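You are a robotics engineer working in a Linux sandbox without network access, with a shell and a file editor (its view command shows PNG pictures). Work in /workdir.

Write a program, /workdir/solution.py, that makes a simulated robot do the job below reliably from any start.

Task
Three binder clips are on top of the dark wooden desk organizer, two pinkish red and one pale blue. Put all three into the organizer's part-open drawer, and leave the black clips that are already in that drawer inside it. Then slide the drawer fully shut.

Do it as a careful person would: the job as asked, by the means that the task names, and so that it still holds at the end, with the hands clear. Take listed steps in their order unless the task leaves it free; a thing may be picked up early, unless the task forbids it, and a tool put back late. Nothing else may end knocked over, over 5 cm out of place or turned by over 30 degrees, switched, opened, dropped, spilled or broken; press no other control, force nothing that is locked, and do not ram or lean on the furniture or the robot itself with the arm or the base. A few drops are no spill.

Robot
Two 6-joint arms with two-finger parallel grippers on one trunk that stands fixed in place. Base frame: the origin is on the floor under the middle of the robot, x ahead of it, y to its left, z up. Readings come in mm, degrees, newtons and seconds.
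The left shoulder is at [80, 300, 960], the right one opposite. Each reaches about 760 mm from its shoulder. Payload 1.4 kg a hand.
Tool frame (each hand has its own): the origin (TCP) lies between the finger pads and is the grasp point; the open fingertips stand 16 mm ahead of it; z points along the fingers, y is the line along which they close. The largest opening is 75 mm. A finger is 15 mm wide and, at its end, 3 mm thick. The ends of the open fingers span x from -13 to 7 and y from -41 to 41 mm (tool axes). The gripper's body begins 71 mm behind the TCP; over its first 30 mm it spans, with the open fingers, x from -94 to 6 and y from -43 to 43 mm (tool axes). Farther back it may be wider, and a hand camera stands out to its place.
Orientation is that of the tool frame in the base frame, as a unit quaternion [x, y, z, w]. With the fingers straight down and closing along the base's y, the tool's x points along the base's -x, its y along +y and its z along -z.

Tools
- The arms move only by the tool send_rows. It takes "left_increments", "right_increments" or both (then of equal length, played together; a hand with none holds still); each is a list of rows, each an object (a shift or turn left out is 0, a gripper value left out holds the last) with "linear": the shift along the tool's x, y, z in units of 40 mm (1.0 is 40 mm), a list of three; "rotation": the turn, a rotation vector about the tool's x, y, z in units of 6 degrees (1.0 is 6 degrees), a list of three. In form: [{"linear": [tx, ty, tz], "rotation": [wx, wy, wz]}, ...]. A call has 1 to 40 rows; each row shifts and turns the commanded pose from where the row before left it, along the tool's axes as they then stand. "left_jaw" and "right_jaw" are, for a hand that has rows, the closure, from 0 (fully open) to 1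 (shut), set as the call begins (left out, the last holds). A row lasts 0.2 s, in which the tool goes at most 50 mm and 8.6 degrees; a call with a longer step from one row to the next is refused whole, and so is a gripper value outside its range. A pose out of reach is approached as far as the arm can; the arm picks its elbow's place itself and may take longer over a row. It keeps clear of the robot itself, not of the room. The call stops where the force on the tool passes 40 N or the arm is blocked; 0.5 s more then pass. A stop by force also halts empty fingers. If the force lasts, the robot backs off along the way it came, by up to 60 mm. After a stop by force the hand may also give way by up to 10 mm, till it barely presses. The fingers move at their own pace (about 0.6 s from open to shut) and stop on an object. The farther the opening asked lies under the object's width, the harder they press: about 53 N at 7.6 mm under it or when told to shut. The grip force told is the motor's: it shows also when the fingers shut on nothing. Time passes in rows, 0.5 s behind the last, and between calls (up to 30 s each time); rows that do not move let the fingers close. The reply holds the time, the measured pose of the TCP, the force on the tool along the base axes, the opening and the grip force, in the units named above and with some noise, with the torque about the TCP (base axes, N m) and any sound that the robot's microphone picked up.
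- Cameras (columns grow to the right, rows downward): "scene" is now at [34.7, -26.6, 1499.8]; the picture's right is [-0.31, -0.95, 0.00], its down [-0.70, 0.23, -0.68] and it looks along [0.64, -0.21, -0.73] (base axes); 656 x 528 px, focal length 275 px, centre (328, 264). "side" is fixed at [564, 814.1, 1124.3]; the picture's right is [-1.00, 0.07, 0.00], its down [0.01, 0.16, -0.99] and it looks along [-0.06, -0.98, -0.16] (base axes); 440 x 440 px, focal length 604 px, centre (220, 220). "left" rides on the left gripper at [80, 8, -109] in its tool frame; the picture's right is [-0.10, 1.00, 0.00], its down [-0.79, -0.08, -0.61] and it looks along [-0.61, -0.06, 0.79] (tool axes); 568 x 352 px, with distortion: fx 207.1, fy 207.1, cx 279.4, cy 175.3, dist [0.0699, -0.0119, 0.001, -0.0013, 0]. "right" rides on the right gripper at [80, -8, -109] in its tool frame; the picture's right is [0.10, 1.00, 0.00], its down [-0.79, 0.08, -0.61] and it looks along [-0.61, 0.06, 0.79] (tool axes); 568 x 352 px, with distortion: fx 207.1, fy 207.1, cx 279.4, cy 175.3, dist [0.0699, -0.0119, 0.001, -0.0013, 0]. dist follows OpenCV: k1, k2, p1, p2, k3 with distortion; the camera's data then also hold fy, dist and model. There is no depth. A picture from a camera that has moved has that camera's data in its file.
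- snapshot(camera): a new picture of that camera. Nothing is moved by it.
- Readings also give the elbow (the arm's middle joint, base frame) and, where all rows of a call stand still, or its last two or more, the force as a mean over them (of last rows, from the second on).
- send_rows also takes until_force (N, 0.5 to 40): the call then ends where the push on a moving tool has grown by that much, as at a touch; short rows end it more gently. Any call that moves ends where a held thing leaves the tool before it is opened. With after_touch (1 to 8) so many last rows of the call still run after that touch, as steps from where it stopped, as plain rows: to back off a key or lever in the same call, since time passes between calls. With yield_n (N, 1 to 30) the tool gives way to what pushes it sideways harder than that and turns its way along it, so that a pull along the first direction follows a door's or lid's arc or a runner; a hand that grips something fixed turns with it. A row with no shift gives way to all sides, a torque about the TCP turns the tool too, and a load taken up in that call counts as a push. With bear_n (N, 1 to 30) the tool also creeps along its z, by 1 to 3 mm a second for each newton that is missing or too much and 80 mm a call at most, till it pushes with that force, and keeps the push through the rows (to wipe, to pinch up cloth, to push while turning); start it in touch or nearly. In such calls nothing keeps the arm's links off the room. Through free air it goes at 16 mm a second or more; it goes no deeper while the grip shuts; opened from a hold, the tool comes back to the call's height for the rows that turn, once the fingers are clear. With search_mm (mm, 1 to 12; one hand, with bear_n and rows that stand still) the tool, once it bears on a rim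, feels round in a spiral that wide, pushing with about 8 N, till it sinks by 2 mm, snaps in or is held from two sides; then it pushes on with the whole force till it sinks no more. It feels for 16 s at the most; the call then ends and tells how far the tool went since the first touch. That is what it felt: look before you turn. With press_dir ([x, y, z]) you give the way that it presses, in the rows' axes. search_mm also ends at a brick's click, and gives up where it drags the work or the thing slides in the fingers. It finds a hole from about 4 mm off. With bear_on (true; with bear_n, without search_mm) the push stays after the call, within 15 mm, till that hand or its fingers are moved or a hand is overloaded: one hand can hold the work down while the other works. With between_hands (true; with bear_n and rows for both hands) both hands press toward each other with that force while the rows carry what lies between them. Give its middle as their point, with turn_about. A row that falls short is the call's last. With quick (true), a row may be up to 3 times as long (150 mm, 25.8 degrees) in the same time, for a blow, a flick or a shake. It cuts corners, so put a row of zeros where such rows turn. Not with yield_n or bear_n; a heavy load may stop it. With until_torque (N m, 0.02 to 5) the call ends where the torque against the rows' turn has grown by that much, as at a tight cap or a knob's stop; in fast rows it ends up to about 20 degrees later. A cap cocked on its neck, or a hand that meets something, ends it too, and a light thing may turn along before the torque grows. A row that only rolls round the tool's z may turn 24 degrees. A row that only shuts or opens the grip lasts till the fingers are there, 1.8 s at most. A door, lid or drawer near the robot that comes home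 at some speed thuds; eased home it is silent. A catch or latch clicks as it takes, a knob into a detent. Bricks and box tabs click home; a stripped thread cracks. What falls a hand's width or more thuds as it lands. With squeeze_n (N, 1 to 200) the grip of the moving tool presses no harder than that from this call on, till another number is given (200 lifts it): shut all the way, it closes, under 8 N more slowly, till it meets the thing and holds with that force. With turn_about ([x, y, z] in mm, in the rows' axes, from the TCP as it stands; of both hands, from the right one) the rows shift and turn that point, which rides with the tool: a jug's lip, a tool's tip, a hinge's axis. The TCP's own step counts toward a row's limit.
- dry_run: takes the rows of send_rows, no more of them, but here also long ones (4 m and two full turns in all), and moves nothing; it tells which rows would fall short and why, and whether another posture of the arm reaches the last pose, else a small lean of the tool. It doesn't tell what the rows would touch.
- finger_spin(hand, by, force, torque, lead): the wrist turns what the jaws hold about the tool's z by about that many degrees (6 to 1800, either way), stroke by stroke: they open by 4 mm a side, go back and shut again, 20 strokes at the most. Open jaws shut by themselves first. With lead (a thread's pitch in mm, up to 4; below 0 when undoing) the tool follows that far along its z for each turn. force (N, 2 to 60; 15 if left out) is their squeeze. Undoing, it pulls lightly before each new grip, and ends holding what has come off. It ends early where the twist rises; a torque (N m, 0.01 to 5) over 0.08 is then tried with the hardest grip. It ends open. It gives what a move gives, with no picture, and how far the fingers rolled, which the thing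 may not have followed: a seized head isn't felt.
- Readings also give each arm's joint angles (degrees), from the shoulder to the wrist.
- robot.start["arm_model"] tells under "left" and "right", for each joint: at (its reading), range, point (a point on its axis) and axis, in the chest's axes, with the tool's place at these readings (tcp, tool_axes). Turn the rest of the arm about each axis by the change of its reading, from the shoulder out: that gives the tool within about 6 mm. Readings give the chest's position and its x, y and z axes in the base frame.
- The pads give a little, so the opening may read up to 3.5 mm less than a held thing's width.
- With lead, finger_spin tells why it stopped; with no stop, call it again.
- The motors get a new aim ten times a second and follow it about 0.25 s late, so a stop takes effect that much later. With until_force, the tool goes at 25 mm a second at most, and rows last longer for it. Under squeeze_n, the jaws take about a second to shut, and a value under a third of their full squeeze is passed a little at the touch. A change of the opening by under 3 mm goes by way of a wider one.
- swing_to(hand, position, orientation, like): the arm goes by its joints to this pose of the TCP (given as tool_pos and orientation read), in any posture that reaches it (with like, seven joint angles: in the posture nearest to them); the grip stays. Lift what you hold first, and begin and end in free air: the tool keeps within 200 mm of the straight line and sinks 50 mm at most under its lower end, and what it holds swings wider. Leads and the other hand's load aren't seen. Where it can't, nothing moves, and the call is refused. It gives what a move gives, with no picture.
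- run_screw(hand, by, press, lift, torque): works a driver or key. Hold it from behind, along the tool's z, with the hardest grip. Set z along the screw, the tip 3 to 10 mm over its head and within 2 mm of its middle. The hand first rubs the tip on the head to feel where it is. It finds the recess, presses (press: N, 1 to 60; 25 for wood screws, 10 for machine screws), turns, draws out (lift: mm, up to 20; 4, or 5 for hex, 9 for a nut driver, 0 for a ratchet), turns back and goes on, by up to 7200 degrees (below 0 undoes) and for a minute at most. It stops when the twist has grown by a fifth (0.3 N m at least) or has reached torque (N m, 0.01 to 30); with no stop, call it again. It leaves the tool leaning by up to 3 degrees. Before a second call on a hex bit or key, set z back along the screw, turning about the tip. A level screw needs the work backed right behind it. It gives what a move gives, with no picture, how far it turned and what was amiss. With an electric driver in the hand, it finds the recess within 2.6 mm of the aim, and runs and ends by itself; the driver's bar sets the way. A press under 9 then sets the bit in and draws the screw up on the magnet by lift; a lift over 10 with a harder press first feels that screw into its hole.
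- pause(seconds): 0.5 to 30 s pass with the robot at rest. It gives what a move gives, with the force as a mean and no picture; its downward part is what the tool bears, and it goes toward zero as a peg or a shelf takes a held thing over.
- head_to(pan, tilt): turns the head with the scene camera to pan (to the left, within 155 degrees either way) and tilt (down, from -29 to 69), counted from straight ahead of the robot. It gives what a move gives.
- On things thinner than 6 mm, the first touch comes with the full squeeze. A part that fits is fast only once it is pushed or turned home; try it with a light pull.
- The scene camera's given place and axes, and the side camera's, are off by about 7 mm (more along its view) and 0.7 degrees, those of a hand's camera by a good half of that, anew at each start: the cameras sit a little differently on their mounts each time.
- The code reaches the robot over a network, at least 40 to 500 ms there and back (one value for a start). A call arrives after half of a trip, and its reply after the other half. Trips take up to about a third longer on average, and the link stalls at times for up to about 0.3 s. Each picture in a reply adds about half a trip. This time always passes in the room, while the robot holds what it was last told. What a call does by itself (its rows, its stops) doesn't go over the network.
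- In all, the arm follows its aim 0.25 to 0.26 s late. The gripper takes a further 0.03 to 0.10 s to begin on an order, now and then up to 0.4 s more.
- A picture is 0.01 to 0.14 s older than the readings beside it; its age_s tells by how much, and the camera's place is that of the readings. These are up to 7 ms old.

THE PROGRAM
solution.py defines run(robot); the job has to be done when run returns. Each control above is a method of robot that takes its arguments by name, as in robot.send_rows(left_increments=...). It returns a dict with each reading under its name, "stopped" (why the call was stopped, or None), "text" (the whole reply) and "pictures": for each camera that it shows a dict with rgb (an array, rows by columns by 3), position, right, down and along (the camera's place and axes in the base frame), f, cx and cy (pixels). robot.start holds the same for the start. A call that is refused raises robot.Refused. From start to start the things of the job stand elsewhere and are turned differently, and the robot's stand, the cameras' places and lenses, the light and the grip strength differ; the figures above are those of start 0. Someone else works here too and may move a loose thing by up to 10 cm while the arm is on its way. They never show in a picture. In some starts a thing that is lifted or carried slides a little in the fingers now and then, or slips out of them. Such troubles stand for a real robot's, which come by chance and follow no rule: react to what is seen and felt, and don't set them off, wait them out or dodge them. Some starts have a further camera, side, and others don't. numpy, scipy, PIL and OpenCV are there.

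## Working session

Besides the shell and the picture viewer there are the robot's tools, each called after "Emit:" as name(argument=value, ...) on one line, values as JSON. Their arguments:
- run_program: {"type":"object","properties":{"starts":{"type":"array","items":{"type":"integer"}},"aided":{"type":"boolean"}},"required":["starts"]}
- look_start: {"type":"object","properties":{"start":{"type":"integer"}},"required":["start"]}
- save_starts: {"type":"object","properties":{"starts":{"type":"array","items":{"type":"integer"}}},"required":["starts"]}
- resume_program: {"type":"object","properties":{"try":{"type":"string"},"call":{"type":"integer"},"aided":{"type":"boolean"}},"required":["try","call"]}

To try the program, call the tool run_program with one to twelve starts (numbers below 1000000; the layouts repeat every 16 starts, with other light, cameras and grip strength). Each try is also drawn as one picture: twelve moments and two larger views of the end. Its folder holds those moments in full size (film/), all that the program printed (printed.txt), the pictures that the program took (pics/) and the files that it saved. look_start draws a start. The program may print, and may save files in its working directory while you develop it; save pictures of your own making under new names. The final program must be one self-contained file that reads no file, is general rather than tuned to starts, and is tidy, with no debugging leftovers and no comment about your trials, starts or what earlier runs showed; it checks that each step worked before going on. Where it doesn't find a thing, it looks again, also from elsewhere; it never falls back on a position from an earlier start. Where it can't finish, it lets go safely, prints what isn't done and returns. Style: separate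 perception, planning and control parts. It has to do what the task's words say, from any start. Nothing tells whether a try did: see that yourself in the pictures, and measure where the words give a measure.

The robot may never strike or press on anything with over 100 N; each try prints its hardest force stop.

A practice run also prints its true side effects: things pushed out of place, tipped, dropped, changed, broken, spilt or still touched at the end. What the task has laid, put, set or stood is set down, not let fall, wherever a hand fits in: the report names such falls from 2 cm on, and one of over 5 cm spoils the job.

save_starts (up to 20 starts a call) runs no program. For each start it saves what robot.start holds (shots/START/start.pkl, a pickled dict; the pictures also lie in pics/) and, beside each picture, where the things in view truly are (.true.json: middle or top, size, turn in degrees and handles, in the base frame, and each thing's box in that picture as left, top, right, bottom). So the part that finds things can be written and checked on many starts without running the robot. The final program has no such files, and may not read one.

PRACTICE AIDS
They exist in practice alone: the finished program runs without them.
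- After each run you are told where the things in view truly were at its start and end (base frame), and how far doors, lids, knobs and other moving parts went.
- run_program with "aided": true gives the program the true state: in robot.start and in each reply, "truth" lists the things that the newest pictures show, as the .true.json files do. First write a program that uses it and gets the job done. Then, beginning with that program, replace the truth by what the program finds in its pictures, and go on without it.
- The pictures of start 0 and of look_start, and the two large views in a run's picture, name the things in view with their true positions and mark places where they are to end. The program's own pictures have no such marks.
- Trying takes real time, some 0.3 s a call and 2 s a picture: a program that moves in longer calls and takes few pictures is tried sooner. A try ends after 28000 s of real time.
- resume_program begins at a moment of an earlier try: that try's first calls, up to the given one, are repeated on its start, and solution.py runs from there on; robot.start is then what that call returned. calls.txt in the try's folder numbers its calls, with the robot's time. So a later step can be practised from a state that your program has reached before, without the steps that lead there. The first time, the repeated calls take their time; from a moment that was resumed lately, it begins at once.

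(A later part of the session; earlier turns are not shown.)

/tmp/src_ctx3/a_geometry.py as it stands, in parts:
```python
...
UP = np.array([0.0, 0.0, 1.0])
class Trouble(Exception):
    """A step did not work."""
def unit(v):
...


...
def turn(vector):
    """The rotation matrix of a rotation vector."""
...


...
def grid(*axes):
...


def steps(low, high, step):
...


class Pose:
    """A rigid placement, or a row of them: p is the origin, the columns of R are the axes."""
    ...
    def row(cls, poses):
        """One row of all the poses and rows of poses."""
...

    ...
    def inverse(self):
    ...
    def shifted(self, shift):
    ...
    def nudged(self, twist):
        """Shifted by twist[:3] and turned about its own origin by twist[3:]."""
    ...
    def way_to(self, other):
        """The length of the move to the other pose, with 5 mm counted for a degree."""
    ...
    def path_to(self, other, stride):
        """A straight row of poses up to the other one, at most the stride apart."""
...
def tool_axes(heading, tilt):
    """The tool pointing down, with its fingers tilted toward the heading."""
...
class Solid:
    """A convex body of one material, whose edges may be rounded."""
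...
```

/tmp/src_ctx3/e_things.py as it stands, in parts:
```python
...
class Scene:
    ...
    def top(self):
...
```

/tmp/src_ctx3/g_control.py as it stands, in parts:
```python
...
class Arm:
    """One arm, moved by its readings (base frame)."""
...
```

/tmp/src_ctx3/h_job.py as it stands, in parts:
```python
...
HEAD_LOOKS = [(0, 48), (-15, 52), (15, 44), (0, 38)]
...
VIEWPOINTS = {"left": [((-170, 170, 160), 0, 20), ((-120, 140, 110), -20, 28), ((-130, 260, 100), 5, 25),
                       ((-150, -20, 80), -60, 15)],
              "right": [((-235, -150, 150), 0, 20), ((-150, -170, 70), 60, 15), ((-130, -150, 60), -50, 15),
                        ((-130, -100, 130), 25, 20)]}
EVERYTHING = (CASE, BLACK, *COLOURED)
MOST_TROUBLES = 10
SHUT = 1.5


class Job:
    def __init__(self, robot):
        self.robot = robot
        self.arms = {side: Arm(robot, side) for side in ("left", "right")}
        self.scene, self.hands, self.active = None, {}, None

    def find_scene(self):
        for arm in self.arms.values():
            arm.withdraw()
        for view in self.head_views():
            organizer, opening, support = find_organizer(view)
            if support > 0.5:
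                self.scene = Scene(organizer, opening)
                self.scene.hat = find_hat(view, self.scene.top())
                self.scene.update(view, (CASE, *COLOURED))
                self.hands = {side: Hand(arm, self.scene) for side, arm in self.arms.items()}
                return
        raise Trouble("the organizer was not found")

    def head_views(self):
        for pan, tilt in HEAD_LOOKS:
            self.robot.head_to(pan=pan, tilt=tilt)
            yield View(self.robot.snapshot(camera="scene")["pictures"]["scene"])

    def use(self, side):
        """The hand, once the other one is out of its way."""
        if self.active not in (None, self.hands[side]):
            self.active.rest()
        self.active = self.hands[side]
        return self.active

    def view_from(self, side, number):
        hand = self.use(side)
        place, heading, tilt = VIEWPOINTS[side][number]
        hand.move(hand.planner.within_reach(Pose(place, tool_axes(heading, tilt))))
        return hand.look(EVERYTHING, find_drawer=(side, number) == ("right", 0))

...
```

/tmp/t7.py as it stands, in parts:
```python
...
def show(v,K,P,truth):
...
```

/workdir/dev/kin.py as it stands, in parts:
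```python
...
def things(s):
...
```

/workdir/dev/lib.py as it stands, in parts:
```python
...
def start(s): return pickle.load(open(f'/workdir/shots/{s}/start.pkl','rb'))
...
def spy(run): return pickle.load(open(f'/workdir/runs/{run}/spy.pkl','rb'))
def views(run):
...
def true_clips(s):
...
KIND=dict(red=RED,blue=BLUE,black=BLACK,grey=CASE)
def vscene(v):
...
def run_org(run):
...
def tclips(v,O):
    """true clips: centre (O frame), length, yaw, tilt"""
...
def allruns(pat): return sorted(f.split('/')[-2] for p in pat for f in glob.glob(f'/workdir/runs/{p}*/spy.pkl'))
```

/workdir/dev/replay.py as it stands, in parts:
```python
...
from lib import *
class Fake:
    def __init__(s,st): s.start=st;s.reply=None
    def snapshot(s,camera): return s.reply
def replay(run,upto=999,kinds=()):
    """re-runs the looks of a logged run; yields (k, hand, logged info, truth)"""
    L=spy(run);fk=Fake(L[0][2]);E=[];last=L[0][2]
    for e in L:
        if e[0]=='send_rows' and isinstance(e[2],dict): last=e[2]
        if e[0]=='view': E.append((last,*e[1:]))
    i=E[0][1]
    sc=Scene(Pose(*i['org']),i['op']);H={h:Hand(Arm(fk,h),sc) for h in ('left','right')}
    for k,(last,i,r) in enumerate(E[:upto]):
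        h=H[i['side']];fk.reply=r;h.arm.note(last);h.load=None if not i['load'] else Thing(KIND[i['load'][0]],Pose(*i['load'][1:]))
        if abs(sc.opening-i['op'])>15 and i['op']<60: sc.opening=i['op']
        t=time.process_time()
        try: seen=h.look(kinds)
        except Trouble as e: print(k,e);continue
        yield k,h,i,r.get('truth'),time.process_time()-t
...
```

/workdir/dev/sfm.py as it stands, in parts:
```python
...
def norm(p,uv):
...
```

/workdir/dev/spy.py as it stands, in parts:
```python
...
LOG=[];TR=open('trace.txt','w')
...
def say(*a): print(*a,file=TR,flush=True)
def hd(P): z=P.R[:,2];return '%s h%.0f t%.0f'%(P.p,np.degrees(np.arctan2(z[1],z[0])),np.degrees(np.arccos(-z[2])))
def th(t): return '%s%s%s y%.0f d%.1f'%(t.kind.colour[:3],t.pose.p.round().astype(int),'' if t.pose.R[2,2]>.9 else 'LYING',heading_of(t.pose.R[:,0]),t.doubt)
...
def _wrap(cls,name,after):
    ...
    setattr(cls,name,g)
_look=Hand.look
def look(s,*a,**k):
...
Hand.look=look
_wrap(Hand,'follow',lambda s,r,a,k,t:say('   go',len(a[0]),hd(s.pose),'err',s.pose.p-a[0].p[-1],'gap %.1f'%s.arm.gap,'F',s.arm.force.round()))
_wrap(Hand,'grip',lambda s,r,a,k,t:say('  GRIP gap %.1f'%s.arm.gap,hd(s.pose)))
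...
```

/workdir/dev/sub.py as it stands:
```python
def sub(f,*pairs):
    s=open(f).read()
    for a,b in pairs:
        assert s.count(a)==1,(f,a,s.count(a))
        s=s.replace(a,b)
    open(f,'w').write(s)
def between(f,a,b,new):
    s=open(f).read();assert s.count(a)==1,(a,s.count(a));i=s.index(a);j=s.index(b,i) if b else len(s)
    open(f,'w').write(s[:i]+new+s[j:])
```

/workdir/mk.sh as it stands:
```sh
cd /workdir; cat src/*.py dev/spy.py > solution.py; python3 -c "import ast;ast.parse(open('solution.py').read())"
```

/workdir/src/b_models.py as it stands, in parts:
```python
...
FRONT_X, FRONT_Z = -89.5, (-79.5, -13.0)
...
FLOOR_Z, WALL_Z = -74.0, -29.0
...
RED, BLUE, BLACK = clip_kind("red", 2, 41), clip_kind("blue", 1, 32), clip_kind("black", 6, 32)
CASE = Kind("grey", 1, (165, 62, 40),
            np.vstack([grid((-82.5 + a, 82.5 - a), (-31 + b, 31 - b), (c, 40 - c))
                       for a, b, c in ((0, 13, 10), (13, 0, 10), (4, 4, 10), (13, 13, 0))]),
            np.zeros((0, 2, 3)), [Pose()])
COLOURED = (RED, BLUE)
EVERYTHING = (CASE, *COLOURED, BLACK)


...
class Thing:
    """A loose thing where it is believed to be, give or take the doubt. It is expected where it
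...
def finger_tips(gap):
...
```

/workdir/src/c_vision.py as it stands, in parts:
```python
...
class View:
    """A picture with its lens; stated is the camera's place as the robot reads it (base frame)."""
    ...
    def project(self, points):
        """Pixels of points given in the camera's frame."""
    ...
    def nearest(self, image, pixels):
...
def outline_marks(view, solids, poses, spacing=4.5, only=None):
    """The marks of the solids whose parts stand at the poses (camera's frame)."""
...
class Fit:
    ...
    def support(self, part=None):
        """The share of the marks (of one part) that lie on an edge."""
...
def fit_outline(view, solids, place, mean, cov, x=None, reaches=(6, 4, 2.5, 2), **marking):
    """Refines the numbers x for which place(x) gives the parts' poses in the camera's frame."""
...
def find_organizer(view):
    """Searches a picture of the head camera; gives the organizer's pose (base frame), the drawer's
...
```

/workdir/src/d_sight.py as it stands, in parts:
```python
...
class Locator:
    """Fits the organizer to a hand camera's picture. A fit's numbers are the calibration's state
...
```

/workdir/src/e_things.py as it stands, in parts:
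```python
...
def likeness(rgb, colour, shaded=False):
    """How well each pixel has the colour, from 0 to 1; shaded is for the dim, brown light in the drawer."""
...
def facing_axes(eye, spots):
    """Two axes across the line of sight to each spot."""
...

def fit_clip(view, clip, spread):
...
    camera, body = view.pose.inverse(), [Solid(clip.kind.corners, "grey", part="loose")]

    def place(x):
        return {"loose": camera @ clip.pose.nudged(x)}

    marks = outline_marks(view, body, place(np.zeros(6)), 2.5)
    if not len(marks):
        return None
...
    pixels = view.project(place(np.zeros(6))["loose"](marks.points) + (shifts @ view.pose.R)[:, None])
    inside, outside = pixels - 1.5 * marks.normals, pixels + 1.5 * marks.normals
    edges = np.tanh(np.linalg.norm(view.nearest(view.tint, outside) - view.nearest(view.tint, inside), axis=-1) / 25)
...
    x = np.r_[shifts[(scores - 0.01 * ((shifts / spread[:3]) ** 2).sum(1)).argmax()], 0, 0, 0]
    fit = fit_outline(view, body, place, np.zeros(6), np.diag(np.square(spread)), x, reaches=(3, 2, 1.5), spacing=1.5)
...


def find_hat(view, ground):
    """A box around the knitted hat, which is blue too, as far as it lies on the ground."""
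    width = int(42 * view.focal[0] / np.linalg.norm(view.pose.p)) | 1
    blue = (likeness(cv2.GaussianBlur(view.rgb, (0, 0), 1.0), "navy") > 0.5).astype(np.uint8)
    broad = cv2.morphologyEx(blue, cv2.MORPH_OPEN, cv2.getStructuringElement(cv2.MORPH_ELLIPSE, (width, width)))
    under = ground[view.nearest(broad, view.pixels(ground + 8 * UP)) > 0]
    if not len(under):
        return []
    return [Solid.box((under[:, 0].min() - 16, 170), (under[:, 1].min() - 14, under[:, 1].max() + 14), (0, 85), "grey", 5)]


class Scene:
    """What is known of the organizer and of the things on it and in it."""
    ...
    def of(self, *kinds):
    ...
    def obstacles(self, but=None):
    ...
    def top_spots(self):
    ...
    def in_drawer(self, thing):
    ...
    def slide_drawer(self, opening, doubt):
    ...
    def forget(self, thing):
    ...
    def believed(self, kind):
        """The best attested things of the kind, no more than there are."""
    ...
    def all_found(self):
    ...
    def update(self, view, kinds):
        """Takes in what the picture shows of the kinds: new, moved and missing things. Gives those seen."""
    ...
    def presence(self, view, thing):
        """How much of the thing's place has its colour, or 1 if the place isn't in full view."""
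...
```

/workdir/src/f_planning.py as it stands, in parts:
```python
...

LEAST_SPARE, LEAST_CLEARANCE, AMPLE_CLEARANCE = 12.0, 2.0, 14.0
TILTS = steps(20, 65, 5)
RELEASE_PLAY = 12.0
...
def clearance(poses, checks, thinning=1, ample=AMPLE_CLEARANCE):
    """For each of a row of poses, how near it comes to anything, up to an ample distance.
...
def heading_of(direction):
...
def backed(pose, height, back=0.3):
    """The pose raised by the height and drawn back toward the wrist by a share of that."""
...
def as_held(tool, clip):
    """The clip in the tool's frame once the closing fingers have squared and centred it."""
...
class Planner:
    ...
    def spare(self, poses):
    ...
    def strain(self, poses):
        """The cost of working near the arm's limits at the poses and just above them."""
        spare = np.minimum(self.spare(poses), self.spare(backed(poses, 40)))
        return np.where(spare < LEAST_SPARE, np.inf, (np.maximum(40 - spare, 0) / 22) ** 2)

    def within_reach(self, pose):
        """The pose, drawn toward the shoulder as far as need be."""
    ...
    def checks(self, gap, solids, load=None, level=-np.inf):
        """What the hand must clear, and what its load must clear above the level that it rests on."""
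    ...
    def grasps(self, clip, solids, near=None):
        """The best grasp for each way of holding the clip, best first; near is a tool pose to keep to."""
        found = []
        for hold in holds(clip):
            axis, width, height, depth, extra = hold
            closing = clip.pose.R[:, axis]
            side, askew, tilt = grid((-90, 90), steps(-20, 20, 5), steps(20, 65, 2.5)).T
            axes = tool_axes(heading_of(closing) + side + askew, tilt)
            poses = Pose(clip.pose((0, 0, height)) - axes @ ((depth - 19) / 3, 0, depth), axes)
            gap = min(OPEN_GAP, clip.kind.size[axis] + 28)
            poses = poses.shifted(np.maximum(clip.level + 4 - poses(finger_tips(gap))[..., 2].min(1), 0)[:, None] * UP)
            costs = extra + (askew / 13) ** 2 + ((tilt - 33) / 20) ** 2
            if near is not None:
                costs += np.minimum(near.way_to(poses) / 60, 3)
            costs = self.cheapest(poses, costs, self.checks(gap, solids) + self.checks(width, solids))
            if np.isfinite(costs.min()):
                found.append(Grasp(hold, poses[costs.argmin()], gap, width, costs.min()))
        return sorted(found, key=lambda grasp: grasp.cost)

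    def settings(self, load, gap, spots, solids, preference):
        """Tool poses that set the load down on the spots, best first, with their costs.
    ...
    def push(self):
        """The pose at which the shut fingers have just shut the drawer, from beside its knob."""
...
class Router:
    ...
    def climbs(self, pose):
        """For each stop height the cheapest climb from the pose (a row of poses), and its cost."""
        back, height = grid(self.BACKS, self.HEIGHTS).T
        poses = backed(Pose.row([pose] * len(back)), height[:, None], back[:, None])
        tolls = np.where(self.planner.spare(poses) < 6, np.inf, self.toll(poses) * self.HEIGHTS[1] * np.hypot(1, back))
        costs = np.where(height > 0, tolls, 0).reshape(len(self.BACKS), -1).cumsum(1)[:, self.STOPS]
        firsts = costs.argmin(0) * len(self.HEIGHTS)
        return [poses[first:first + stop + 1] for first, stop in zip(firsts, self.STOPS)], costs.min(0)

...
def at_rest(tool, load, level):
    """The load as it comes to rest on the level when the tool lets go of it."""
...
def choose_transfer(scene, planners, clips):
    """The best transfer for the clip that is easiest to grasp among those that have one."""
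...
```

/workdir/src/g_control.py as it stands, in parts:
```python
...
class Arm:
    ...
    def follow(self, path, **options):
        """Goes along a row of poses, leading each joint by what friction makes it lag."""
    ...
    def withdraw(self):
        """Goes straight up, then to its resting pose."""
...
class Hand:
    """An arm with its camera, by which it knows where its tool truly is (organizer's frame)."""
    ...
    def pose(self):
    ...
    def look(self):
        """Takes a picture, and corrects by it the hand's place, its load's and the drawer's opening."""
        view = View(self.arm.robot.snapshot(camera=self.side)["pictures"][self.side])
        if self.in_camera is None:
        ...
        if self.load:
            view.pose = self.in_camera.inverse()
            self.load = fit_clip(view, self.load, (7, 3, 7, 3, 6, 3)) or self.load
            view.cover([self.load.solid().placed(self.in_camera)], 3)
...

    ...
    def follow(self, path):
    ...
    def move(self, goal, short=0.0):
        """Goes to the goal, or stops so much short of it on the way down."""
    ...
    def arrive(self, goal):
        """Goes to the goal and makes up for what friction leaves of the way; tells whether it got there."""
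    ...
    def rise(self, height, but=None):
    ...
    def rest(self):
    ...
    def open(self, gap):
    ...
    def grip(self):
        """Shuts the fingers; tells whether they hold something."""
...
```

```bash
cd /workdir && python3 - <<'E'
exec(open('dev/sub.py').read())
between('src/e_things.py','def fit_clip(','def find_hat','''def fit_clip(view, clip, spread):
    """A nearby clip as the edges of its silhouette place it, whose size tells the distance; None if
    they don't show. The spread is how far the clip may be off in shift and turn."""
    camera, body = view.pose.inverse(), [Solid(clip.kind.corners, "grey", part="loose")]

    def place(x):
        return {"loose": camera @ clip.pose.nudged(x)}

    marks = outline_marks(view, body, place(np.zeros(6)), 2.5)
    if not len(marks):
        return None
    axes = [unit(clip.middle - view.pose.p), *facing_axes(view.pose.p, clip.middle)]
    shifts = grid(steps(-12, 12, 3), steps(-12, 12, 1), steps(-14, 14, 1)) @ axes
    pixels = view.project(place(np.zeros(6))["loose"](marks.points) + (shifts @ view.pose.R)[:, None])
    inside, outside = pixels - 1.5 * marks.normals, pixels + 1.5 * marks.normals
    edges = np.tanh(np.linalg.norm(view.nearest(view.tint, outside) - view.nearest(view.tint, inside), axis=-1) / 25)
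    like = np.maximum(view.likeness(clip.kind.colour), view.likeness(clip.kind.colour, shaded=True))
    scores = (edges * view.nearest(like, inside - marks.normals)).mean(1)
    x = np.r_[shifts[(scores - 0.01 * ((shifts / spread[:3]) ** 2).sum(1)).argmax()], 0, 0, 0]
    fit = fit_outline(view, body, place, np.zeros(6), np.diag(np.square(spread)), x, reaches=(3, 2, 1.5), spacing=1.5)
    return replace(clip, pose=clip.pose.nudged(fit.x)) if min(fit.support(), 1.5 * scores.max()) > 0.5 else None


''')
sub('src/g_control.py',('(8, 1.5, 8, 2, 8, 2)','(7, 3, 7, 3, 6, 3)'))
E
cat > dev/held.py <<'E'
import sys; sys.path.insert(0,'/workdir/dev')
from lib import *
np.set_printoptions(precision=1)
# near look before the grip: fitted clip vs believed clip; first laden look: fitted load vs as_held (and truth)
for run in allruns(sys.argv[1:]):
    O=run_org(run);print(run,end=':');last=-9;V=views(run)
    for k,v in enumerate(V):
        if v.info.get('load'):
            c,p,R=v.info['load'];T=Pose(*v.info['tool']);P=T@Pose(p,R);e=P((0,0,18));H=turn(UP*heading_of(T.R[:,2]))
            t=min(tclips(v,O),key=lambda t:np.linalg.norm(t[0]-e))
            if k!=last+1:
                u=V[k-1];U=Pose(*u.info['tool']);cl=min(vscene(u).of(KIND[c]),key=lambda x:np.linalg.norm(x.pose.p-U.p));n=fit_clip(u,cl,(7,7,5,2,2,5))
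                v.pose=v.inc.inverse();Q=fit_clip(v,Thing(KIND[c],Pose(p,R)),(7,3,7,3,6,3))
                G=turn(UP*heading_of(U.R[:,2]))
                print('\n  ',v.info['side'][0],c[0],'w%.0f'%v.info['gap'],'V%d'%k,'near',n and (n.middle-cl.middle)@G,'held',Q and ((T@Q.pose)((0,0,18))-e)@H,'truth',(t[0]-e)@H,end='')
            last=k
    print()
E
python3 dev/held.py 010 011
```

```text
010_start0:
   l r w18 V5 near [-0.1  1.4 -0.4] held [-2.3  0.5  0.4] truth [-1.  -0.8 -0.4]
   r r w17 V10 near [ 2.5 -0.2 -0.5] held [ 0.9 -0.2  1.2] truth [2.  0.1 1.4]
   l b w17 V15 near [-0.5  1.2 -0.4] held [-2.1  0.3  0.9] truth [-0.1  0.3 -0.2]
011_start20:
   r r w16 V5 near [ 1.9  0.4 -0.3] held [ 1.4  0.2 -0.5] truth [ 1.8 -0.9 -1.1]
   l r w16 V11 near [10.7  4.1 -1.7] held [ 9.5  0.2 -2.4] truth [ 8.9 -0.4 -1.4]
   l b w12 V16 near [ 4.9 -3.7  0.3] held [4.8 0.3 0.3] truth [ 3.1 -0.   2.1]
   r b w17 V21 near [ 0.3 -0.4 -0. ] held [2.9 0.  0.2] truth [-0.1 -0.   1.8]
   l b w12 V27 near [ 7.9 -3.1  1.5] held [9.4 0.7 1.3] truth [ 9.2 -0.8  4.9]
   r b w18 V32 near [ 1.2 -0.4 -0.1] held [0.3 0.1 0.1] truth [-2.5 -1.7 -0.4]
011_start21:
   l r w17 V5 near [-0.6 -1.   0.3] held [ 1.3 -1.1 -1. ] truth [-3.3  2.1  0.4]
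   r r w16 V10 near [ 2.8  0.6 -1.9] held [ 1.2 -0.3 -1.4] truth [ 0.4 -0.6 -1.5]
   r b w12 V15 near [ 4.   0.9 -1.9] held [ 4.1 -0.1 -1.8] truth [ 1.6 -0.4 -0.5]
011_start23:
   r b w12 V5 near [ 4.3 -0.3  0.6] held [ 0.9 -0.   1.5] truth [ 2.2 -1.   0.4]
   r r w17 V10 near [ 1.5 -0.8 -0.4] held [ 1.3 -0.3  0.9] truth [ 1.4 -0.1  0.5]
   l r w16 V15 near [ 4.9  4.5 -0.4] held [ 2.1 -0.4  1. ] truth [ 9.  -3.2  7.1]
   r r w17 V20 near [ 1.7 -0.7 -0.2] held [ 2.3 -0.1  1.3] truth [ 4.7 -0.3  0.4]
011_start26:
   l b w17 V5 near [-1.8  0.2  1. ] held [-1.   0.1  0.8] truth [-0.1  0.5  0.4]
   l r w17 V10 near [-1.1  1.6  0.8] held [ 2.5 -0.1  1.3] truth [ 3.2  0.  -0.1]
   r r w17 V15 near [ 0.7 -1.1  0.1] held [-0.1 -0.2  1.6] truth [1.9 6.  1.1]
   l r w17 V20 near [ 7.3 -0.5 -0.9] held [4.2 0.2 1.9] truth [5.2 0.8 1.3]
   r r w17 V25 near [ 1.4 -0.5 -0. ] held [1.  0.  0.7] truth [ 2.5 -0.8  0.3]
```

```bash
cd /workdir && python3 - <<'E'
exec(open('dev/sub.py').read())
between('src/h_job.py','EVERYTHING = ',None,'''MOST_TROUBLES = 10
SHUT = 1.5


class Job:
    def __init__(self, robot):
        self.robot = robot
        self.arms = {side: Arm(robot, side) for side in ("left", "right")}
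        self.scene, self.hands, self.active = None, {}, None

    def find_scene(self):
        for arm in self.arms.values():
            arm.withdraw()
        for pan, tilt in HEAD_LOOKS:
            self.robot.head_to(pan=pan, tilt=tilt)
            view = View(self.robot.snapshot(camera="scene")["pictures"]["scene"])
            organizer, opening, support = find_organizer(view)
            if support > 0.5:
                self.scene = Scene(organizer, opening)
                self.scene.hat = find_hat(view, self.scene.top())
                self.scene.update(view, ON_TOP)
                self.hands = {side: Hand(arm, self.scene) for side, arm in self.arms.items()}
                return
        raise Trouble("the organizer was not found")

    def use(self, side):
        """The hand, once the other one is out of its way."""
        if self.active not in (None, self.hands[side]):
            self.active.rest()
        self.active = self.hands[side]
        return self.active

    def view_from(self, side, number):
        hand = self.use(side)
        place, heading, tilt = VIEWPOINTS[side][number]
        hand.move(hand.planner.within_reach(Pose(place, tool_axes(heading, tilt))))
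        self.scene.update(hand.look(), EVERYTHING if side == "right" else ON_TOP)

    def survey(self):
        for side, number in (("right", 0), ("right", 1), ("left", 0)):
            self.view_from(side, number)

    def search(self):
        """Looks from one place after another till all clips are accounted for."""
        for side in sorted(self.hands, key=lambda side: self.hands[side] is not self.active):
            for number in range(len(VIEWPOINTS[side])):
                if not self.scene.all_found():
                    self.view_from(side, number)

    def hover(self, hand, clip, grasp):
        """Brings the open hand over the clip; gives the grasp that suits the clip as it is seen from there."""
        for _ in range(3):
            hand.open(grasp.gap)
            hand.move(grasp.tool, short=60)
            if clip not in self.scene.update(hand.look(), ON_TOP):
                self.scene.forget(clip)
                raise Trouble("a clip is not where it was seen")
            grasps = hand.planner.grasps(clip, self.scene.obstacles(clip), near=grasp.tool)
            if not grasps:
                raise Trouble("a clip can't be grasped as it lies now")
            before, grasp = grasp, min(grasps, key=lambda other: other.cost + (other.hold != grasp.hold))
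            if before.tool.way_to(grasp.tool) < 60:
                break
        hand.open(grasp.gap)
        return grasp

    def close_in(self, hand, clip, tool):
        """Stops just short of the tool's pose; gives that pose corrected by where the clip is from there."""
        for _ in range(3):
            hand.move(tool, short=22.5)
            view = hand.look()
            seen = fit_clip(view, clip, (7, 7, 5, 2, 2, 5))
            if seen is None:
                if self.scene.presence(view, clip) < 0.3:
                    self.scene.forget(clip)
                    raise Trouble("a clip is no longer where it was seen")
                break
            shift = seen.middle - clip.middle
            clip.pose, tool = seen.pose, tool.shifted(shift)
            if np.linalg.norm(shift) < 7:
                break
        return tool

    def pick(self, hand, clip, grasp):
        hand.arrive(self.close_in(hand, clip, self.hover(hand, clip, grasp).tool))
        self.scene.forget(clip)
        self.scene.untouched = False
        if not hand.grip():
            raise Trouble("the fingers missed a clip")
        hand.load = as_held(hand.pose, clip)

    def setting_near(self, hand, spots, wish):
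        poses, _ = hand.planner.settings(hand.load, hand.arm.gap + RELEASE_PLAY, spots, self.scene.obstacles(),
                                         lambda tools: wish.way_to(tools) / 60)
        if not len(poses):
            raise Trouble("there is no room to set the clip down")
        return poses[0]

    def lower(self, hand, spots, setting):
        """Brings the held clip down on one of the spots, near the setting unless something is in the way."""
        for _ in range(3):
            setting = self.setting_near(hand, spots, setting)
            hand.move(setting, short=75)
            self.scene.update(hand.look(), EVERYTHING if spots[0, 2] == FLOOR_Z else ON_TOP)
            setting = self.setting_near(hand, spots, setting)
            hand.move(setting, short=30)
            load = hand.load
            hand.look()
            if np.linalg.norm(hand.load.middle - load.middle) > 3:
                setting = self.setting_near(hand, spots, setting)
            if hand.arrive(setting):
                return
            hand.rise(60)
            spots = spots[np.linalg.norm((spots - setting(hand.load.middle))[:, :2], axis=1) > 20]
        raise Trouble("something keeps the clip from coming down")

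    def set_down(self, hand, spots, setting):
        self.lower(hand, spots, setting)
        clip = at_rest(hand.pose, hand.load, spots[0, 2])
        self.scene.things.append(clip)
        hand.open(hand.arm.gap + RELEASE_PLAY)
        hand.rise(90, but=clip)
        self.scene.update(hand.look(), COLOURED)

    def free_hand(self):
        """After a trouble: sets down what the hand in use still holds and lifts it off the work."""
        hand = self.active
        if hand.load and hand.arm.gap > EMPTY_GAP:
            self.set_down(hand, self.scene.top_spots(), hand.pose)
        else:
            hand.open(max(hand.arm.gap, 30))
            hand.rise(60)
            self.scene.update(hand.look(), COLOURED)

    def stow_clips(self):
        """Returns once pictures of the drawer and the top agree that all clips are in the drawer."""
        for _ in range(9):
            self.search()
            if not self.scene.outside():
                for number in (1, 2):
                    self.view_from("right", number)
                self.search()
            if not self.scene.outside():
                if self.scene.all_found():
                    return
                raise Trouble("a clip is not to be found")
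            planners = {side: hand.planner for side, hand in self.hands.items()}
            transfer = choose_transfer(self.scene, planners, self.scene.outside())
            hand = self.use(transfer.side)
            self.pick(hand, transfer.clip, transfer.grasp)
            self.set_down(hand, transfer.spots, transfer.setting)
        raise Trouble("the clips don't get into the drawer")

    def push_drawer(self, hand, tool, stride):
        """Pushes the drawer's face with the shut fingers till the tool is at the pose."""
        hand.follow(hand.pose.path_to(tool, stride))
        self.scene.slide_drawer(max(FRONT_X - hand.pose(finger_tips(0))[:, 0].max(), 0), 5)

    def shut_drawer(self):
        hand = self.use("right")
        for beyond in (3, 6, 9):
            home = hand.planner.push()
            hand.open(0)
            hand.move(home.shifted((-self.scene.opening - 25, 0, 0)))
            hand.look()
            if self.scene.opening > 20:
                self.push_drawer(hand, home.shifted((-7, 0, 0)), 4)
                hand.look()
            self.push_drawer(hand, home.shifted((beyond, 0, 0)), 0.5)
            hand.follow(hand.pose.path_to(home.shifted((-40, 0, 0)), 10))
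            self.view_from("right", 0)
            if self.scene.opening < SHUT:
                return
        raise Trouble("the drawer doesn't go fully shut")

    def persist(self, step):
        """Repeats the step after a trouble, a few times."""
        for troubles in range(MOST_TROUBLES):
            try:
                if troubles:
                    self.free_hand()
                return step()
            except (Trouble, self.robot.Refused) as trouble:
                if troubles == MOST_TROUBLES - 1:
                    raise
                print(f"Trying again: {trouble}.")

    def do(self):
        self.find_scene()
        for step in (self.survey, self.stow_clips, self.shut_drawer):
            self.persist(step)
        self.active.rest()

    def give_up(self):
        """Lets go safely and takes the hand off the work, as far as that can be done."""
        if self.active:
            for step in (self.free_hand, self.active.rest):
                try:
                    step()
                except (Trouble, self.robot.Refused) as trouble:
                    print(f"While letting go: {trouble}.")

    def left_undone(self):
        if self.scene is None:
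            return "no clip was moved and the drawer was not shut"
        stowed = sum(self.scene.in_drawer(clip) for kind in COLOURED for clip in self.scene.believed(kind))
        state = "shut" if self.scene.opening < SHUT else "not shut"
        return f"{stowed} of the 3 clips are in the drawer, and it is {state}"


def run(robot):
    job = Job(robot)
    try:
        job.do()
    except (Trouble, robot.Refused) as trouble:
        job.give_up()
        print(f"Not done, as {trouble}: {job.left_undone()}.")
    else:
        print("Done: the three clips are in the drawer and it is shut.")
''')
sub('src/b_models.py',('EVERYTHING = (CASE, *COLOURED, BLACK)\n','ON_TOP = (CASE, *COLOURED)\nEVERYTHING = (*ON_TOP, BLACK)\n'))
sub('src/f_planning.py',('LEAST_SPARE, LEAST_CLEARANCE, AMPLE_CLEARANCE = 12.0,','LEAST_SPARE, LEAST_CLEARANCE, AMPLE_CLEARANCE = 2.0,'),
 ('(np.maximum(40 - spare, 0) / 22) ** 2)','(np.maximum(40 - spare, 0) / 22) ** 2 + (np.maximum(14 - spare, 0) / 4) ** 2)'),
 ('np.where(self.planner.spare(poses) < 6, np.inf','np.where(self.planner.spare(poses) < 0, np.inf'),
 ('steps(-20, 20, 5), steps(20, 65, 2.5)','steps(-30, 30, 5), steps(20, 65, 2.5)'))
# spy
s=open('dev/spy.py').read()
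a=s.index('_look=Hand.look');b=s.index("_wrap(Hand,'follow'")
s=s[:a]+'''_look=Hand.look;_fit=Locator.fit;LAST={}
def _f(s,*a,**k): LAST['fit']=_fit(s,*a,**k);return LAST['fit']
Locator.fit=_f
def _things(sc): return [(t.kind.colour,t.pose.p,t.pose.R,t.doubt) for t in sc.things]
def look(s):
    p0=s.pose;n=len(LOG);l0=s.load
    try: v=_look(s)
    except Trouble as e: say('  LOOK FAILED',s.side,'log',n);LOG.append(('badview',dict(side=s.side),LOG[n][2]));raise
    c=v.pose;P=s.pose;f=LAST['fit']
    v.log=dict(side=s.side,gap=s.arm.gap,inc=(s.in_camera.p,s.in_camera.R),pose=(c.p,c.R),op=s.scene.opening,support=f.support(),tool=(P.p,P.R),
        load=None if s.load is None else (s.load.kind.colour,s.load.pose.p,s.load.pose.R),marks=(f.marks.pixels,f.matched),org=(s.scene.organizer.p,s.scene.organizer.R),things=_things(s.scene))
    LOG.append(('view',v.log,LOG[n][2]))
    say('V%d'%(sum(e[0]=='view' for e in LOG)-1),s.side,hd(P),'sup %.2f/%d op %.1f'%(f.support(),len(f.marks),s.scene.opening),'corr',P.p-p0.p,'' if not l0 else 'load NOFIT' if l0 is s.load else 'load %s'%(s.load.middle-l0.middle))
    return v
Hand.look=look
def _upd(s,r,a,k,t):
    if hasattr(a[0],'log'): a[0].log['things']=_things(s)
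    say('     |',', '.join(th(t) for t in r))
_wrap(Scene,'update',_upd)
_wrap(Job,'close_in',lambda s,r,a,k,t:say('  close_in shift',r.p-a[2].p))
_wrap(Hand,'arrive',lambda s,r,a,k,t:r or say('  NOT ARRIVED'))
_wrap(Job,'free_hand',lambda s,r,a,k,t:say('  freed'))
_wrap(Job,'stow_clips',lambda s,r,a,k,t:say('STOWED',', '.join(th(t) for t in s.scene.things)))
_wrap(Job,'shut_drawer',lambda s,r,a,k,t:say('SHUT'))
'''+s[b:]
s=s.replace(",'F',s.arm.force.round()","")
open('dev/spy.py','w').write(s)
s=open('dev/replay.py').read()
s=s.replace("seen=h.look(kinds)","h.view=h.look();h.fit=LAST['fit']").replace("class Fake:","_fit=Locator.fit;LAST={}\ndef _f(s,*a,**k): LAST['fit']=_fit(s,*a,**k);return LAST['fit']\nLocator.fit=_f\nclass Fake:")
open('dev/replay.py','w').write(s)
E
cat > /tmp/g1.py <<'E'
import sys; sys.path.insert(0,'/workdir/dev')
from replay import *
H={}
for k,h,i,tr,t in replay('011_start21',8): H[h.side]=h
sc=h.scene;sc.things=vscene(views('011_start21')[-1]).things
for c in sc.outside():
    print(c.pose.p,heading_of(c.pose.R[:,0]))
    for s in H:
        p=H[s].planner
        for g in p.grasps(c,sc.obstacles(c)): print(s,g.hold,g.tool.p,heading_of(g.tool.R[:,2]).round(),np.degrees(np.arccos(-g.tool.R[2,2])).round(),'cost %.1f spare'%g.cost,p.spare(g.tool),p.spare(backed(g.tool,40)),clearance(Pose.row([g.tool]),p.checks(g.gap,sc.obstacles(c))))
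E
python3 /tmp/g1.py
```

```text
[ 63.94 158.14   0.  ] 143.5318799075166
left (1, 19.0, 32, 10, 0.8) [ 54.59 161.82  34.84] -21.0 58.0 cost 6.7 spare 11.34461030619292 14.959222613336806 [8.17]
left (1, 19.0, 30, 5, 0.0) [ 57.68 160.6   28.75] -21.0 58.0 cost 17.4 spare 9.015350151851123 13.181131018954034 [2.03]
```

```bash
cd /workdir && cat > /tmp/h1.py <<'E'
import sys; sys.path.insert(0,'/workdir/dev')
from lib import *
for s in range(16):
    st=start(s);v=View(st['pictures']['scene']);O,op,sup=find_organizer(v);sc=Scene(O,op);sc.hat=find_hat(v,sc.top());sc.update(v,ON_TOP)
    T=true_clips(s);print(s,'%.2f'%sup,[(t.kind.colour[0],int(min(np.linalg.norm(p.p-t.pose.p) for c,p in T if c==t.kind.colour)),round(t.doubt)) for t in sc.of(RED,BLUE)],len(sc.of(CASE)),end='; ')
E
export OMP_NUM_THREADS=1; (python3 /tmp/h1.py > /tmp/h1.out &) ; timeout 500 python3 /tmp/t9.py 4 5 14 1 | cut -c1-130; cat /tmp/h1.out; sh mk.sh
```

```text
4 50s rr w16 [38 58] 2.4>[-116 -248] [-3 45] 4.4 cl7 n38 z50 c7 u162 t0.4
   rl w16 [-12  58] 2.4>[-118  -52] [-3 50] 8.4 cl6 n25 z65 c6 u97 t0.4
   bl w19 [13 58] 5.6>[-65  59] [-60  60] 12.7 cl14 n35 z47 c14 u0 t0.3
   br w16 [30 55] 2.0>[-111 -143] [-3 45] 4.4 cl7 n25 z66 c7 u86 t0.4
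5 83s rl w19 [ 7 48] 0.5>[-61  31] [15 60] 6.3 cl14 n23 z50 c9 u0 t0.2
   rr w19 [15 38] 0.1>[-116 -241] [ 3 35] 1.7 cl7 n33 z106 c6 u10 t0.4
   br w16 [ 1 50] 1.7>[-115 -143] [ 3 40] 3.6 cl8 n31 z51 c9 u168 t1.1
   rl w19 [-24  58] 4.6>[-66  31] [-48  55] 10.9 cl14 n20 z54 c14 u0 t0.3
   rr w16 [42 37] 1.3>[-122  -94] [ 3 30] 2.8 cl10 n27 z53 c7 u74 t0.3
14 70s rl w19 [-0 48] 1.4>[-112 -101] [-9 45] 6.5 cl6 n27 z52 c5 u87 t0.3
   bl w16 [-15  37] 0.9>[-118  -52] [ 0 40] 5.8 cl5 n30 z53 c5 u140 t0.3
   rl w16 [-8 38] 0.9>[-63  28] [-45  45] 11.2 cl14 n23 z56 c14 u0 t0.3
   rr w19 [40 52] 4.7>[-120 -248] [ 3 40] 6.1 cl8 n33 z97 c4 u5 t0.3
1 62s rr w16 [73 55] 2.2>[-111 -248] [ 3 45] 4.0 cl7 n41 z92 c7 u0 t0.3
   rl w16 [-43  48] 1.6>[-64  74] [-57  50] 6.8 cl14 n21 z55 c14 u0 t0.2
   rr w19 [33 40] 0.2>[-117 -136] [ 3 35] 2.2 cl7 n32 z92 c6 u9 t0.4
   br w19 [47 45] 2.2>[-123  -94] [ 3 35] 4.5 cl8 n28 z106 c8 u27 t0.4
0 0.57 [('r', 1, 5), ('r', 1, 6), ('b', 1, 5)] 0; 1 0.58 [('r', 1, 6), ('r', 0, 6), ('b', 0, 5)] 0; 2 0.49 [('r', 1, 5), ('r', 1, 6), ('b', 1, 6)] 0; 3 0.61 [('r', 2, 5), ('r', 0, 6), ('b', 1, 5)] 1; 4 0.51 [('r', 4, 6), ('r', 4, 7), ('b', 1, 7)] 0; 5 0.59 [('r', 2, 6), ('r', 1, 6), ('b', 1, 5)] 0; 6 0.52 [('r', 1, 6), ('r', 3, 6), ('b', 1, 5)] 1; 7 0.59 [('r', 2, 5), ('r', 0, 6), ('b', 2, 4)] 1; 8 0.51 [('r', 0, 5), ('r', 2, 5), ('b', 1, 7)] 0; 9 0.58 [('r', 2, 6), ('r', 1, 6), ('b', 0, 5)] 1; 10 0.68 [('r', 0, 5), ('r', 1, 5), ('b', 2, 8)] 1; 11 0.70 [('r', 1, 6), ('r', 2, 8), ('b', 1, 6)] 1; 12 0.47 [('r', 1, 5), ('r', 0, 6), ('b', 1, 8)] 0; 13 0.52 [('r', 25, 5), ('r', 1, 6), ('b', 1, 5)] 0; 14 0.51 [('r', 8, 5), ('r', 2, 6), ('b', 2, 5)] 0; 15 0.75 [('r', 1, 6), ('r', 0, 6), ('b', 2, 5)] 1; 
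```

Emit:
run_program(starts=[36,37,46,39,40,33], aided=true)

```text
start 36: the program ran to its end; ended at 441 s after 95 calls; force stops 0; side effects: none; picture: runs/012_start36/film.png
truly, at the start (base frame, mm): binder clip middle [629.0, 80.0, 858.0], turned -54.0 degrees; clip drawer top [618.0, -171.0, 766.0], turned -92.0 degrees; binder clip middle [745.0, 218.0, 858.0], turned -149.0 degrees; binder clip middle [702.0, 64.0, 858.0], turned -104.0 degrees; clip drawer middle [589.0, -170.0, 782.0], slid to 80.0 (shut 0.0, open 110.0); glasses case lid middle [657.0, -127.0, 870.0], turned to -0.0 degrees (shut 0.0, open 100.0); binder clip middle [610.0, -201.0, 784.0], turned -10.0 degrees; glasses case middle [657.0, -127.0, 850.0], turned -88.0 degrees; binder clip middle [613.0, -81.0, 784.0], turned -90.0 degrees; binder clip middle [632.0, -141.0, 784.0], turned -50.0 degrees; binder clip middle [629.0, -261.0, 784.0], turned 30.0 degrees
truly, at the end (base frame, mm): binder clip middle [658.0, -265.0, 784.0], turned -95.0 degrees; clip drawer top [698.0, -173.0, 766.0], turned -92.0 degrees; binder clip middle [660.0, -66.0, 784.0], turned -80.0 degrees; binder clip middle [665.0, -161.0, 784.0], turned 174.0 degrees; clip drawer middle [669.0, -172.0, 782.0], slid to 0.0 (shut 0.0, open 110.0)
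truly, parts that move: clip drawer slides from 0 (shut) to 110 (open) mm: 80 at the start, -0 to 80 on the way, 0 at the end; glasses case lid turns from 0 (shut) to 100 (open) degrees: -0 at the start, -0 to -0 on the way, -0 at the end; stamp drawer slides from 0 (shut) to 110 (open) mm: 0 at the start, 0 to 0 on the way, 0 at the end; writing board slides from 0 (shut) to 300 (open) mm: 0 at the start, 0 to 0 on the way, 0 at the end; berry box wall-side flap turns from -88 (shut) to 175 (open) degrees: 22 at the start, 22 to 22 on the way, 22 at the end; berry box rear flap turns from -88 (shut) to 175 (open) degrees: -0 at the start, -0 to -0 on the way, -0 at the end
Done: the three clips are in the drawer and it is shut.

start 37: the program ran to its end; ended at 497 s after 113 calls; force stops 0; side effects: none; picture: runs/012_start37/film.png
truly, at the start (base frame, mm): binder clip middle [668.0, 134.0, 858.0], turned -175.0 degrees; clip drawer top [568.0, -221.0, 766.0], turned -92.0 degrees; binder clip middle [583.0, 33.0, 858.0], turned -96.0 degrees; binder clip middle [723.0, 84.0, 858.0], turned 144.0 degrees; clip drawer middle [539.0, -220.0, 782.0], slid to 80.0 (shut 0.0, open 110.0); glasses case lid middle [607.0, -177.0, 870.0], turned to -0.0 degrees (shut 0.0, open 100.0); binder clip middle [563.0, -131.0, 784.0], turned -90.0 degrees; glasses case middle [607.0, -177.0, 850.0], turned -88.0 degrees; binder clip middle [560.0, -251.0, 784.0], turned -10.0 degrees; binder clip middle [582.0, -191.0, 784.0], turned -50.0 degrees
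truly, at the end (base frame, mm): binder clip middle [610.0, -289.0, 784.0], turned -178.0 degrees; binder clip middle [620.0, -206.0, 784.0], turned -100.0 degrees; binder clip middle [617.0, -166.0, 784.0], turned -179.0 degrees; clip drawer middle [619.0, -222.0, 782.0], slid to 0.2 (shut 0.0, open 110.0); glasses case lid middle [607.0, -177.0, 870.0], turned to -0.0 degrees (shut 0.0, open 100.0); glasses case middle [607.0, -177.0, 850.0], turned -88.0 degrees; staple remover middle [641.0, -507.0, 800.0], turned -160.0 degrees
truly, parts that move: clip drawer slides from 0 (shut) to 110 (open) mm: 80 at the start, 0.2 to 80 on the way, 0.2 at the end; glasses case lid turns from 0 (shut) to 100 (open) degrees: -0 at the start, -0 to -0 on the way, -0 at the end; stamp drawer slides from 0 (shut) to 110 (open) mm: 0 at the start, 0 to 0 on the way, 0 at the end; berry box wall-side flap turns from -88 (shut) to 175 (open) degrees: 22 at the start, 22 to 22 on the way, 22 at the end; writing board slides from 0 (shut) to 300 (open) mm: 0 at the start, 0 to 0 on the way, 0 at the end
Done: the three clips are in the drawer and it is shut.

start 46: the program ran to its end; ended at 460 s after 109 calls; force stops 0; side effects: none; picture: runs/012_start46/film.png
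truly, at the start (base frame, mm): binder clip middle [659.0, 269.0, 858.0], turned 80.0 degrees; clip drawer top [618.0, -121.0, 766.0], turned -92.0 degrees; binder clip middle [635.0, 180.0, 858.0], turned -107.0 degrees; binder clip middle [651.0, 70.0, 858.0], turned -2.0 degrees; clip drawer middle [589.0, -120.0, 782.0], slid to 80.0 (shut 0.0, open 110.0); glasses case lid middle [657.0, -77.0, 870.0], turned to -0.0 degrees (shut 0.0, open 100.0); binder clip middle [610.0, -151.0, 784.0], turned -10.0 degrees
truly, at the end (base frame, mm): binder clip middle [660.0, -19.0, 784.0], turned 100.0 degrees; clip drawer top [697.0, -123.0, 766.0], turned -91.0 degrees; binder clip middle [698.0, -66.0, 776.0], turned -95.0 degrees; binder clip middle [672.0, -199.0, 784.0], turned 1.0 degrees; clip drawer middle [668.0, -122.0, 782.0], slid to 0.8 (shut 0.0, open 110.0)
truly, parts that move: clip drawer slides from 0 (shut) to 110 (open) mm: 80 at the start, 0.8 to 80 on the way, 0.8 at the end; glasses case lid turns from 0 (shut) to 100 (open) degrees: -0 at the start, -0 to -0 on the way, -0 at the end; stamp drawer slides from 0 (shut) to 110 (open) mm: 0 at the start, 0 to 0 on the way, 0 at the end; writing board slides from 0 (shut) to 300 (open) mm: 0 at the start, 0 to 0 on the way, 0 at the end; berry box wall-side flap turns from -88 (shut) to 175 (open) degrees: 22 at the start, 22 to 22 on the way, 22 at the end
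Trying again: a clip is not where it was seen.
Trying again: a clip is not where it was seen.
Done: the three clips are in the drawer and it is shut.

start 39: the program ran to its end; ended at 439 s after 97 calls; force stops 0; side effects: none; picture: runs/012_start39/film.png
truly, at the start (base frame, mm): binder clip middle [693.0, 62.0, 858.0], turned 107.0 degrees; clip drawer top [568.0, -221.0, 766.0], turned -92.0 degrees; binder clip middle [582.0, 160.0, 858.0], turned 108.0 degrees; binder clip middle [612.0, 19.0, 858.0], turned -155.0 degrees; clip drawer middle [539.0, -220.0, 782.0], slid to 80.0 (shut 0.0, open 110.0); glasses case lid middle [607.0, -177.0, 870.0], turned to -0.0 degrees (shut 0.0, open 100.0); glasses case middle [607.0, -177.0, 850.0], turned -88.0 degrees; binder clip middle [563.0, -131.0, 784.0], turned -90.0 degrees; binder clip middle [560.0, -251.0, 784.0], turned -10.0 degrees; binder clip middle [582.0, -191.0, 784.0], turned -50.0 degrees; binder clip middle [579.0, -311.0, 784.0], turned 30.0 degrees
truly, at the end (base frame, mm): binder clip middle [614.0, -166.0, 784.0], turned 1.0 degrees; binder clip middle [610.0, -319.0, 784.0], turned 91.0 degrees; binder clip middle [619.0, -208.0, 784.0], turned -175.0 degrees; clip drawer middle [617.0, -222.0, 782.0], slid to 1.6 (shut 0.0, open 110.0); glasses case lid middle [607.0, -177.0, 870.0], turned to -0.0 degrees (shut 0.0, open 100.0); glasses case middle [607.0, -177.0, 850.0], turned -88.0 degrees; staple remover middle [641.0, -507.0, 800.0], turned -160.0 degrees; binder clip middle [657.0, -313.0, 784.0], turned 30.0 degrees; binder clip middle [639.0, -253.0, 784.0], turned -10.0 degrees
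truly, parts that move: clip drawer slides from 0 (shut) to 110 (open) mm: 80 at the start, 1.6 to 80 on the way, 1.6 at the end; glasses case lid turns from 0 (shut) to 100 (open) degrees: -0 at the start, -0 to -0 on the way, -0 at the end; stamp drawer slides from 0 (shut) to 110 (open) mm: 0 at the start, 0 to 0 on the way, 0 at the end; berry box wall-side flap turns from -88 (shut) to 175 (open) degrees: 22 at the start, 22 to 22 on the way, 22 at the end; writing board slides from 0 (shut) to 300 (open) mm: 0 at the start, 0 to 0 on the way, 0 at the end
Done: the three clips are in the drawer and it is shut.

start 40: the program ran to its end; ended at 394 s after 88 calls; force stops 0; side effects: none; picture: runs/012_start40/film.png
truly, at the start (base frame, mm): binder clip middle [626.0, 115.0, 858.0], turned 26.0 degrees; clip drawer top [568.0, -221.0, 766.0], turned -92.0 degrees; binder clip middle [667.0, 21.0, 858.0], turned -74.0 degrees; binder clip middle [585.0, 34.0, 858.0], turned -85.0 degrees; clip drawer middle [539.0, -220.0, 782.0], slid to 80.0 (shut 0.0, open 110.0); glasses case lid middle [607.0, -177.0, 870.0], turned to -0.0 degrees (shut 0.0, open 100.0); binder clip middle [563.0, -131.0, 784.0], turned -90.0 degrees; glasses case middle [607.0, -177.0, 850.0], turned -88.0 degrees; binder clip middle [560.0, -251.0, 784.0], turned -10.0 degrees; binder clip middle [582.0, -191.0, 784.0], turned -50.0 degrees
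truly, at the end (base frame, mm): binder clip middle [613.0, -189.0, 784.0], turned -8.0 degrees; binder clip middle [596.0, -148.0, 784.0], turned -92.0 degrees; binder clip middle [619.0, -300.0, 784.0], turned -93.0 degrees; clip drawer middle [618.0, -222.0, 782.0], slid to 1.0 (shut 0.0, open 110.0); glasses case lid middle [607.0, -177.0, 870.0], turned to -0.0 degrees (shut 0.0, open 100.0); glasses case middle [607.0, -177.0, 850.0], turned -88.0 degrees; staple remover middle [641.0, -507.0, 800.0], turned -160.0 degrees
truly, parts that move: clip drawer slides from 0 (shut) to 110 (open) mm: 80 at the start, 1 to 80 on the way, 1 at the end; glasses case lid turns from 0 (shut) to 100 (open) degrees: -0 at the start, -0 to -0 on the way, -0 at the end; stamp drawer slides from 0 (shut) to 110 (open) mm: 0 at the start, 0 to 0 on the way, 0 at the end; writing board slides from 0 (shut) to 300 (open) mm: 0 at the start, 0 to 0 on the way, 0 at the end
Trying again: the right arm was stopped: stopped in row 1 (right hand): the held thing left the tool; the commanded pose is now the measured one.
Done: the three clips are in the drawer and it is shut.

start 33: the program ran to its end; ended at 497 s after 104 calls; force stops 0; side effects: none; picture: runs/012_start33/film.png
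truly, at the start (base frame, mm): binder clip middle [665.0, 184.0, 858.0], turned -140.0 degrees; clip drawer top [568.0, -221.0, 766.0], turned -92.0 degrees; binder clip middle [638.0, -48.0, 858.0], turned -140.0 degrees; binder clip middle [585.0, 52.0, 858.0], turned 166.0 degrees; clip drawer middle [539.0, -220.0, 782.0], slid to 80.0 (shut 0.0, open 110.0); glasses case lid middle [607.0, -177.0, 870.0], turned to -0.0 degrees (shut 0.0, open 100.0); glasses case middle [607.0, -177.0, 850.0], turned -88.0 degrees; binder clip middle [563.0, -131.0, 784.0], turned -90.0 degrees; binder clip middle [560.0, -251.0, 784.0], turned -10.0 degrees; binder clip middle [582.0, -191.0, 784.0], turned -50.0 degrees; binder clip middle [579.0, -311.0, 784.0], turned 30.0 degrees; desk organizer middle [655.0, -73.0, 798.0], turned -92.0 degrees
truly, at the end (base frame, mm): binder clip middle [619.0, -206.0, 784.0], turned 179.0 degrees; binder clip middle [613.0, -166.0, 784.0], turned 178.0 degrees; binder clip middle [615.0, -294.0, 784.0], turned 99.0 degrees; clip drawer middle [619.0, -222.0, 782.0], slid to 0.0 (shut 0.0, open 110.0); glasses case lid middle [607.0, -177.0, 870.0], turned to -0.0 degrees (shut 0.0, open 100.0); glasses case middle [607.0, -177.0, 850.0], turned -88.0 degrees; staple remover middle [641.0, -507.0, 800.0], turned -160.0 degrees
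truly, parts that move: clip drawer slides from 0 (shut) to 110 (open) mm: 80 at the start, 0 to 80 on the way, 0 at the end; glasses case lid turns from 0 (shut) to 100 (open) degrees: -0 at the start, -0 to -0 on the way, -0 at the end; stamp drawer slides from 0 (shut) to 110 (open) mm: 0 at the start, 0 to 0 on the way, 0 at the end; berry box wall-side flap turns from -88 (shut) to 175 (open) degrees: 22 at the start, 22 to 22 on the way, 22 at the end; writing board slides from 0 (shut) to 300 (open) mm: 0 at the start, 0 to 0 on the way, 0 at the end
Done: the three clips are in the drawer and it is shut.
```

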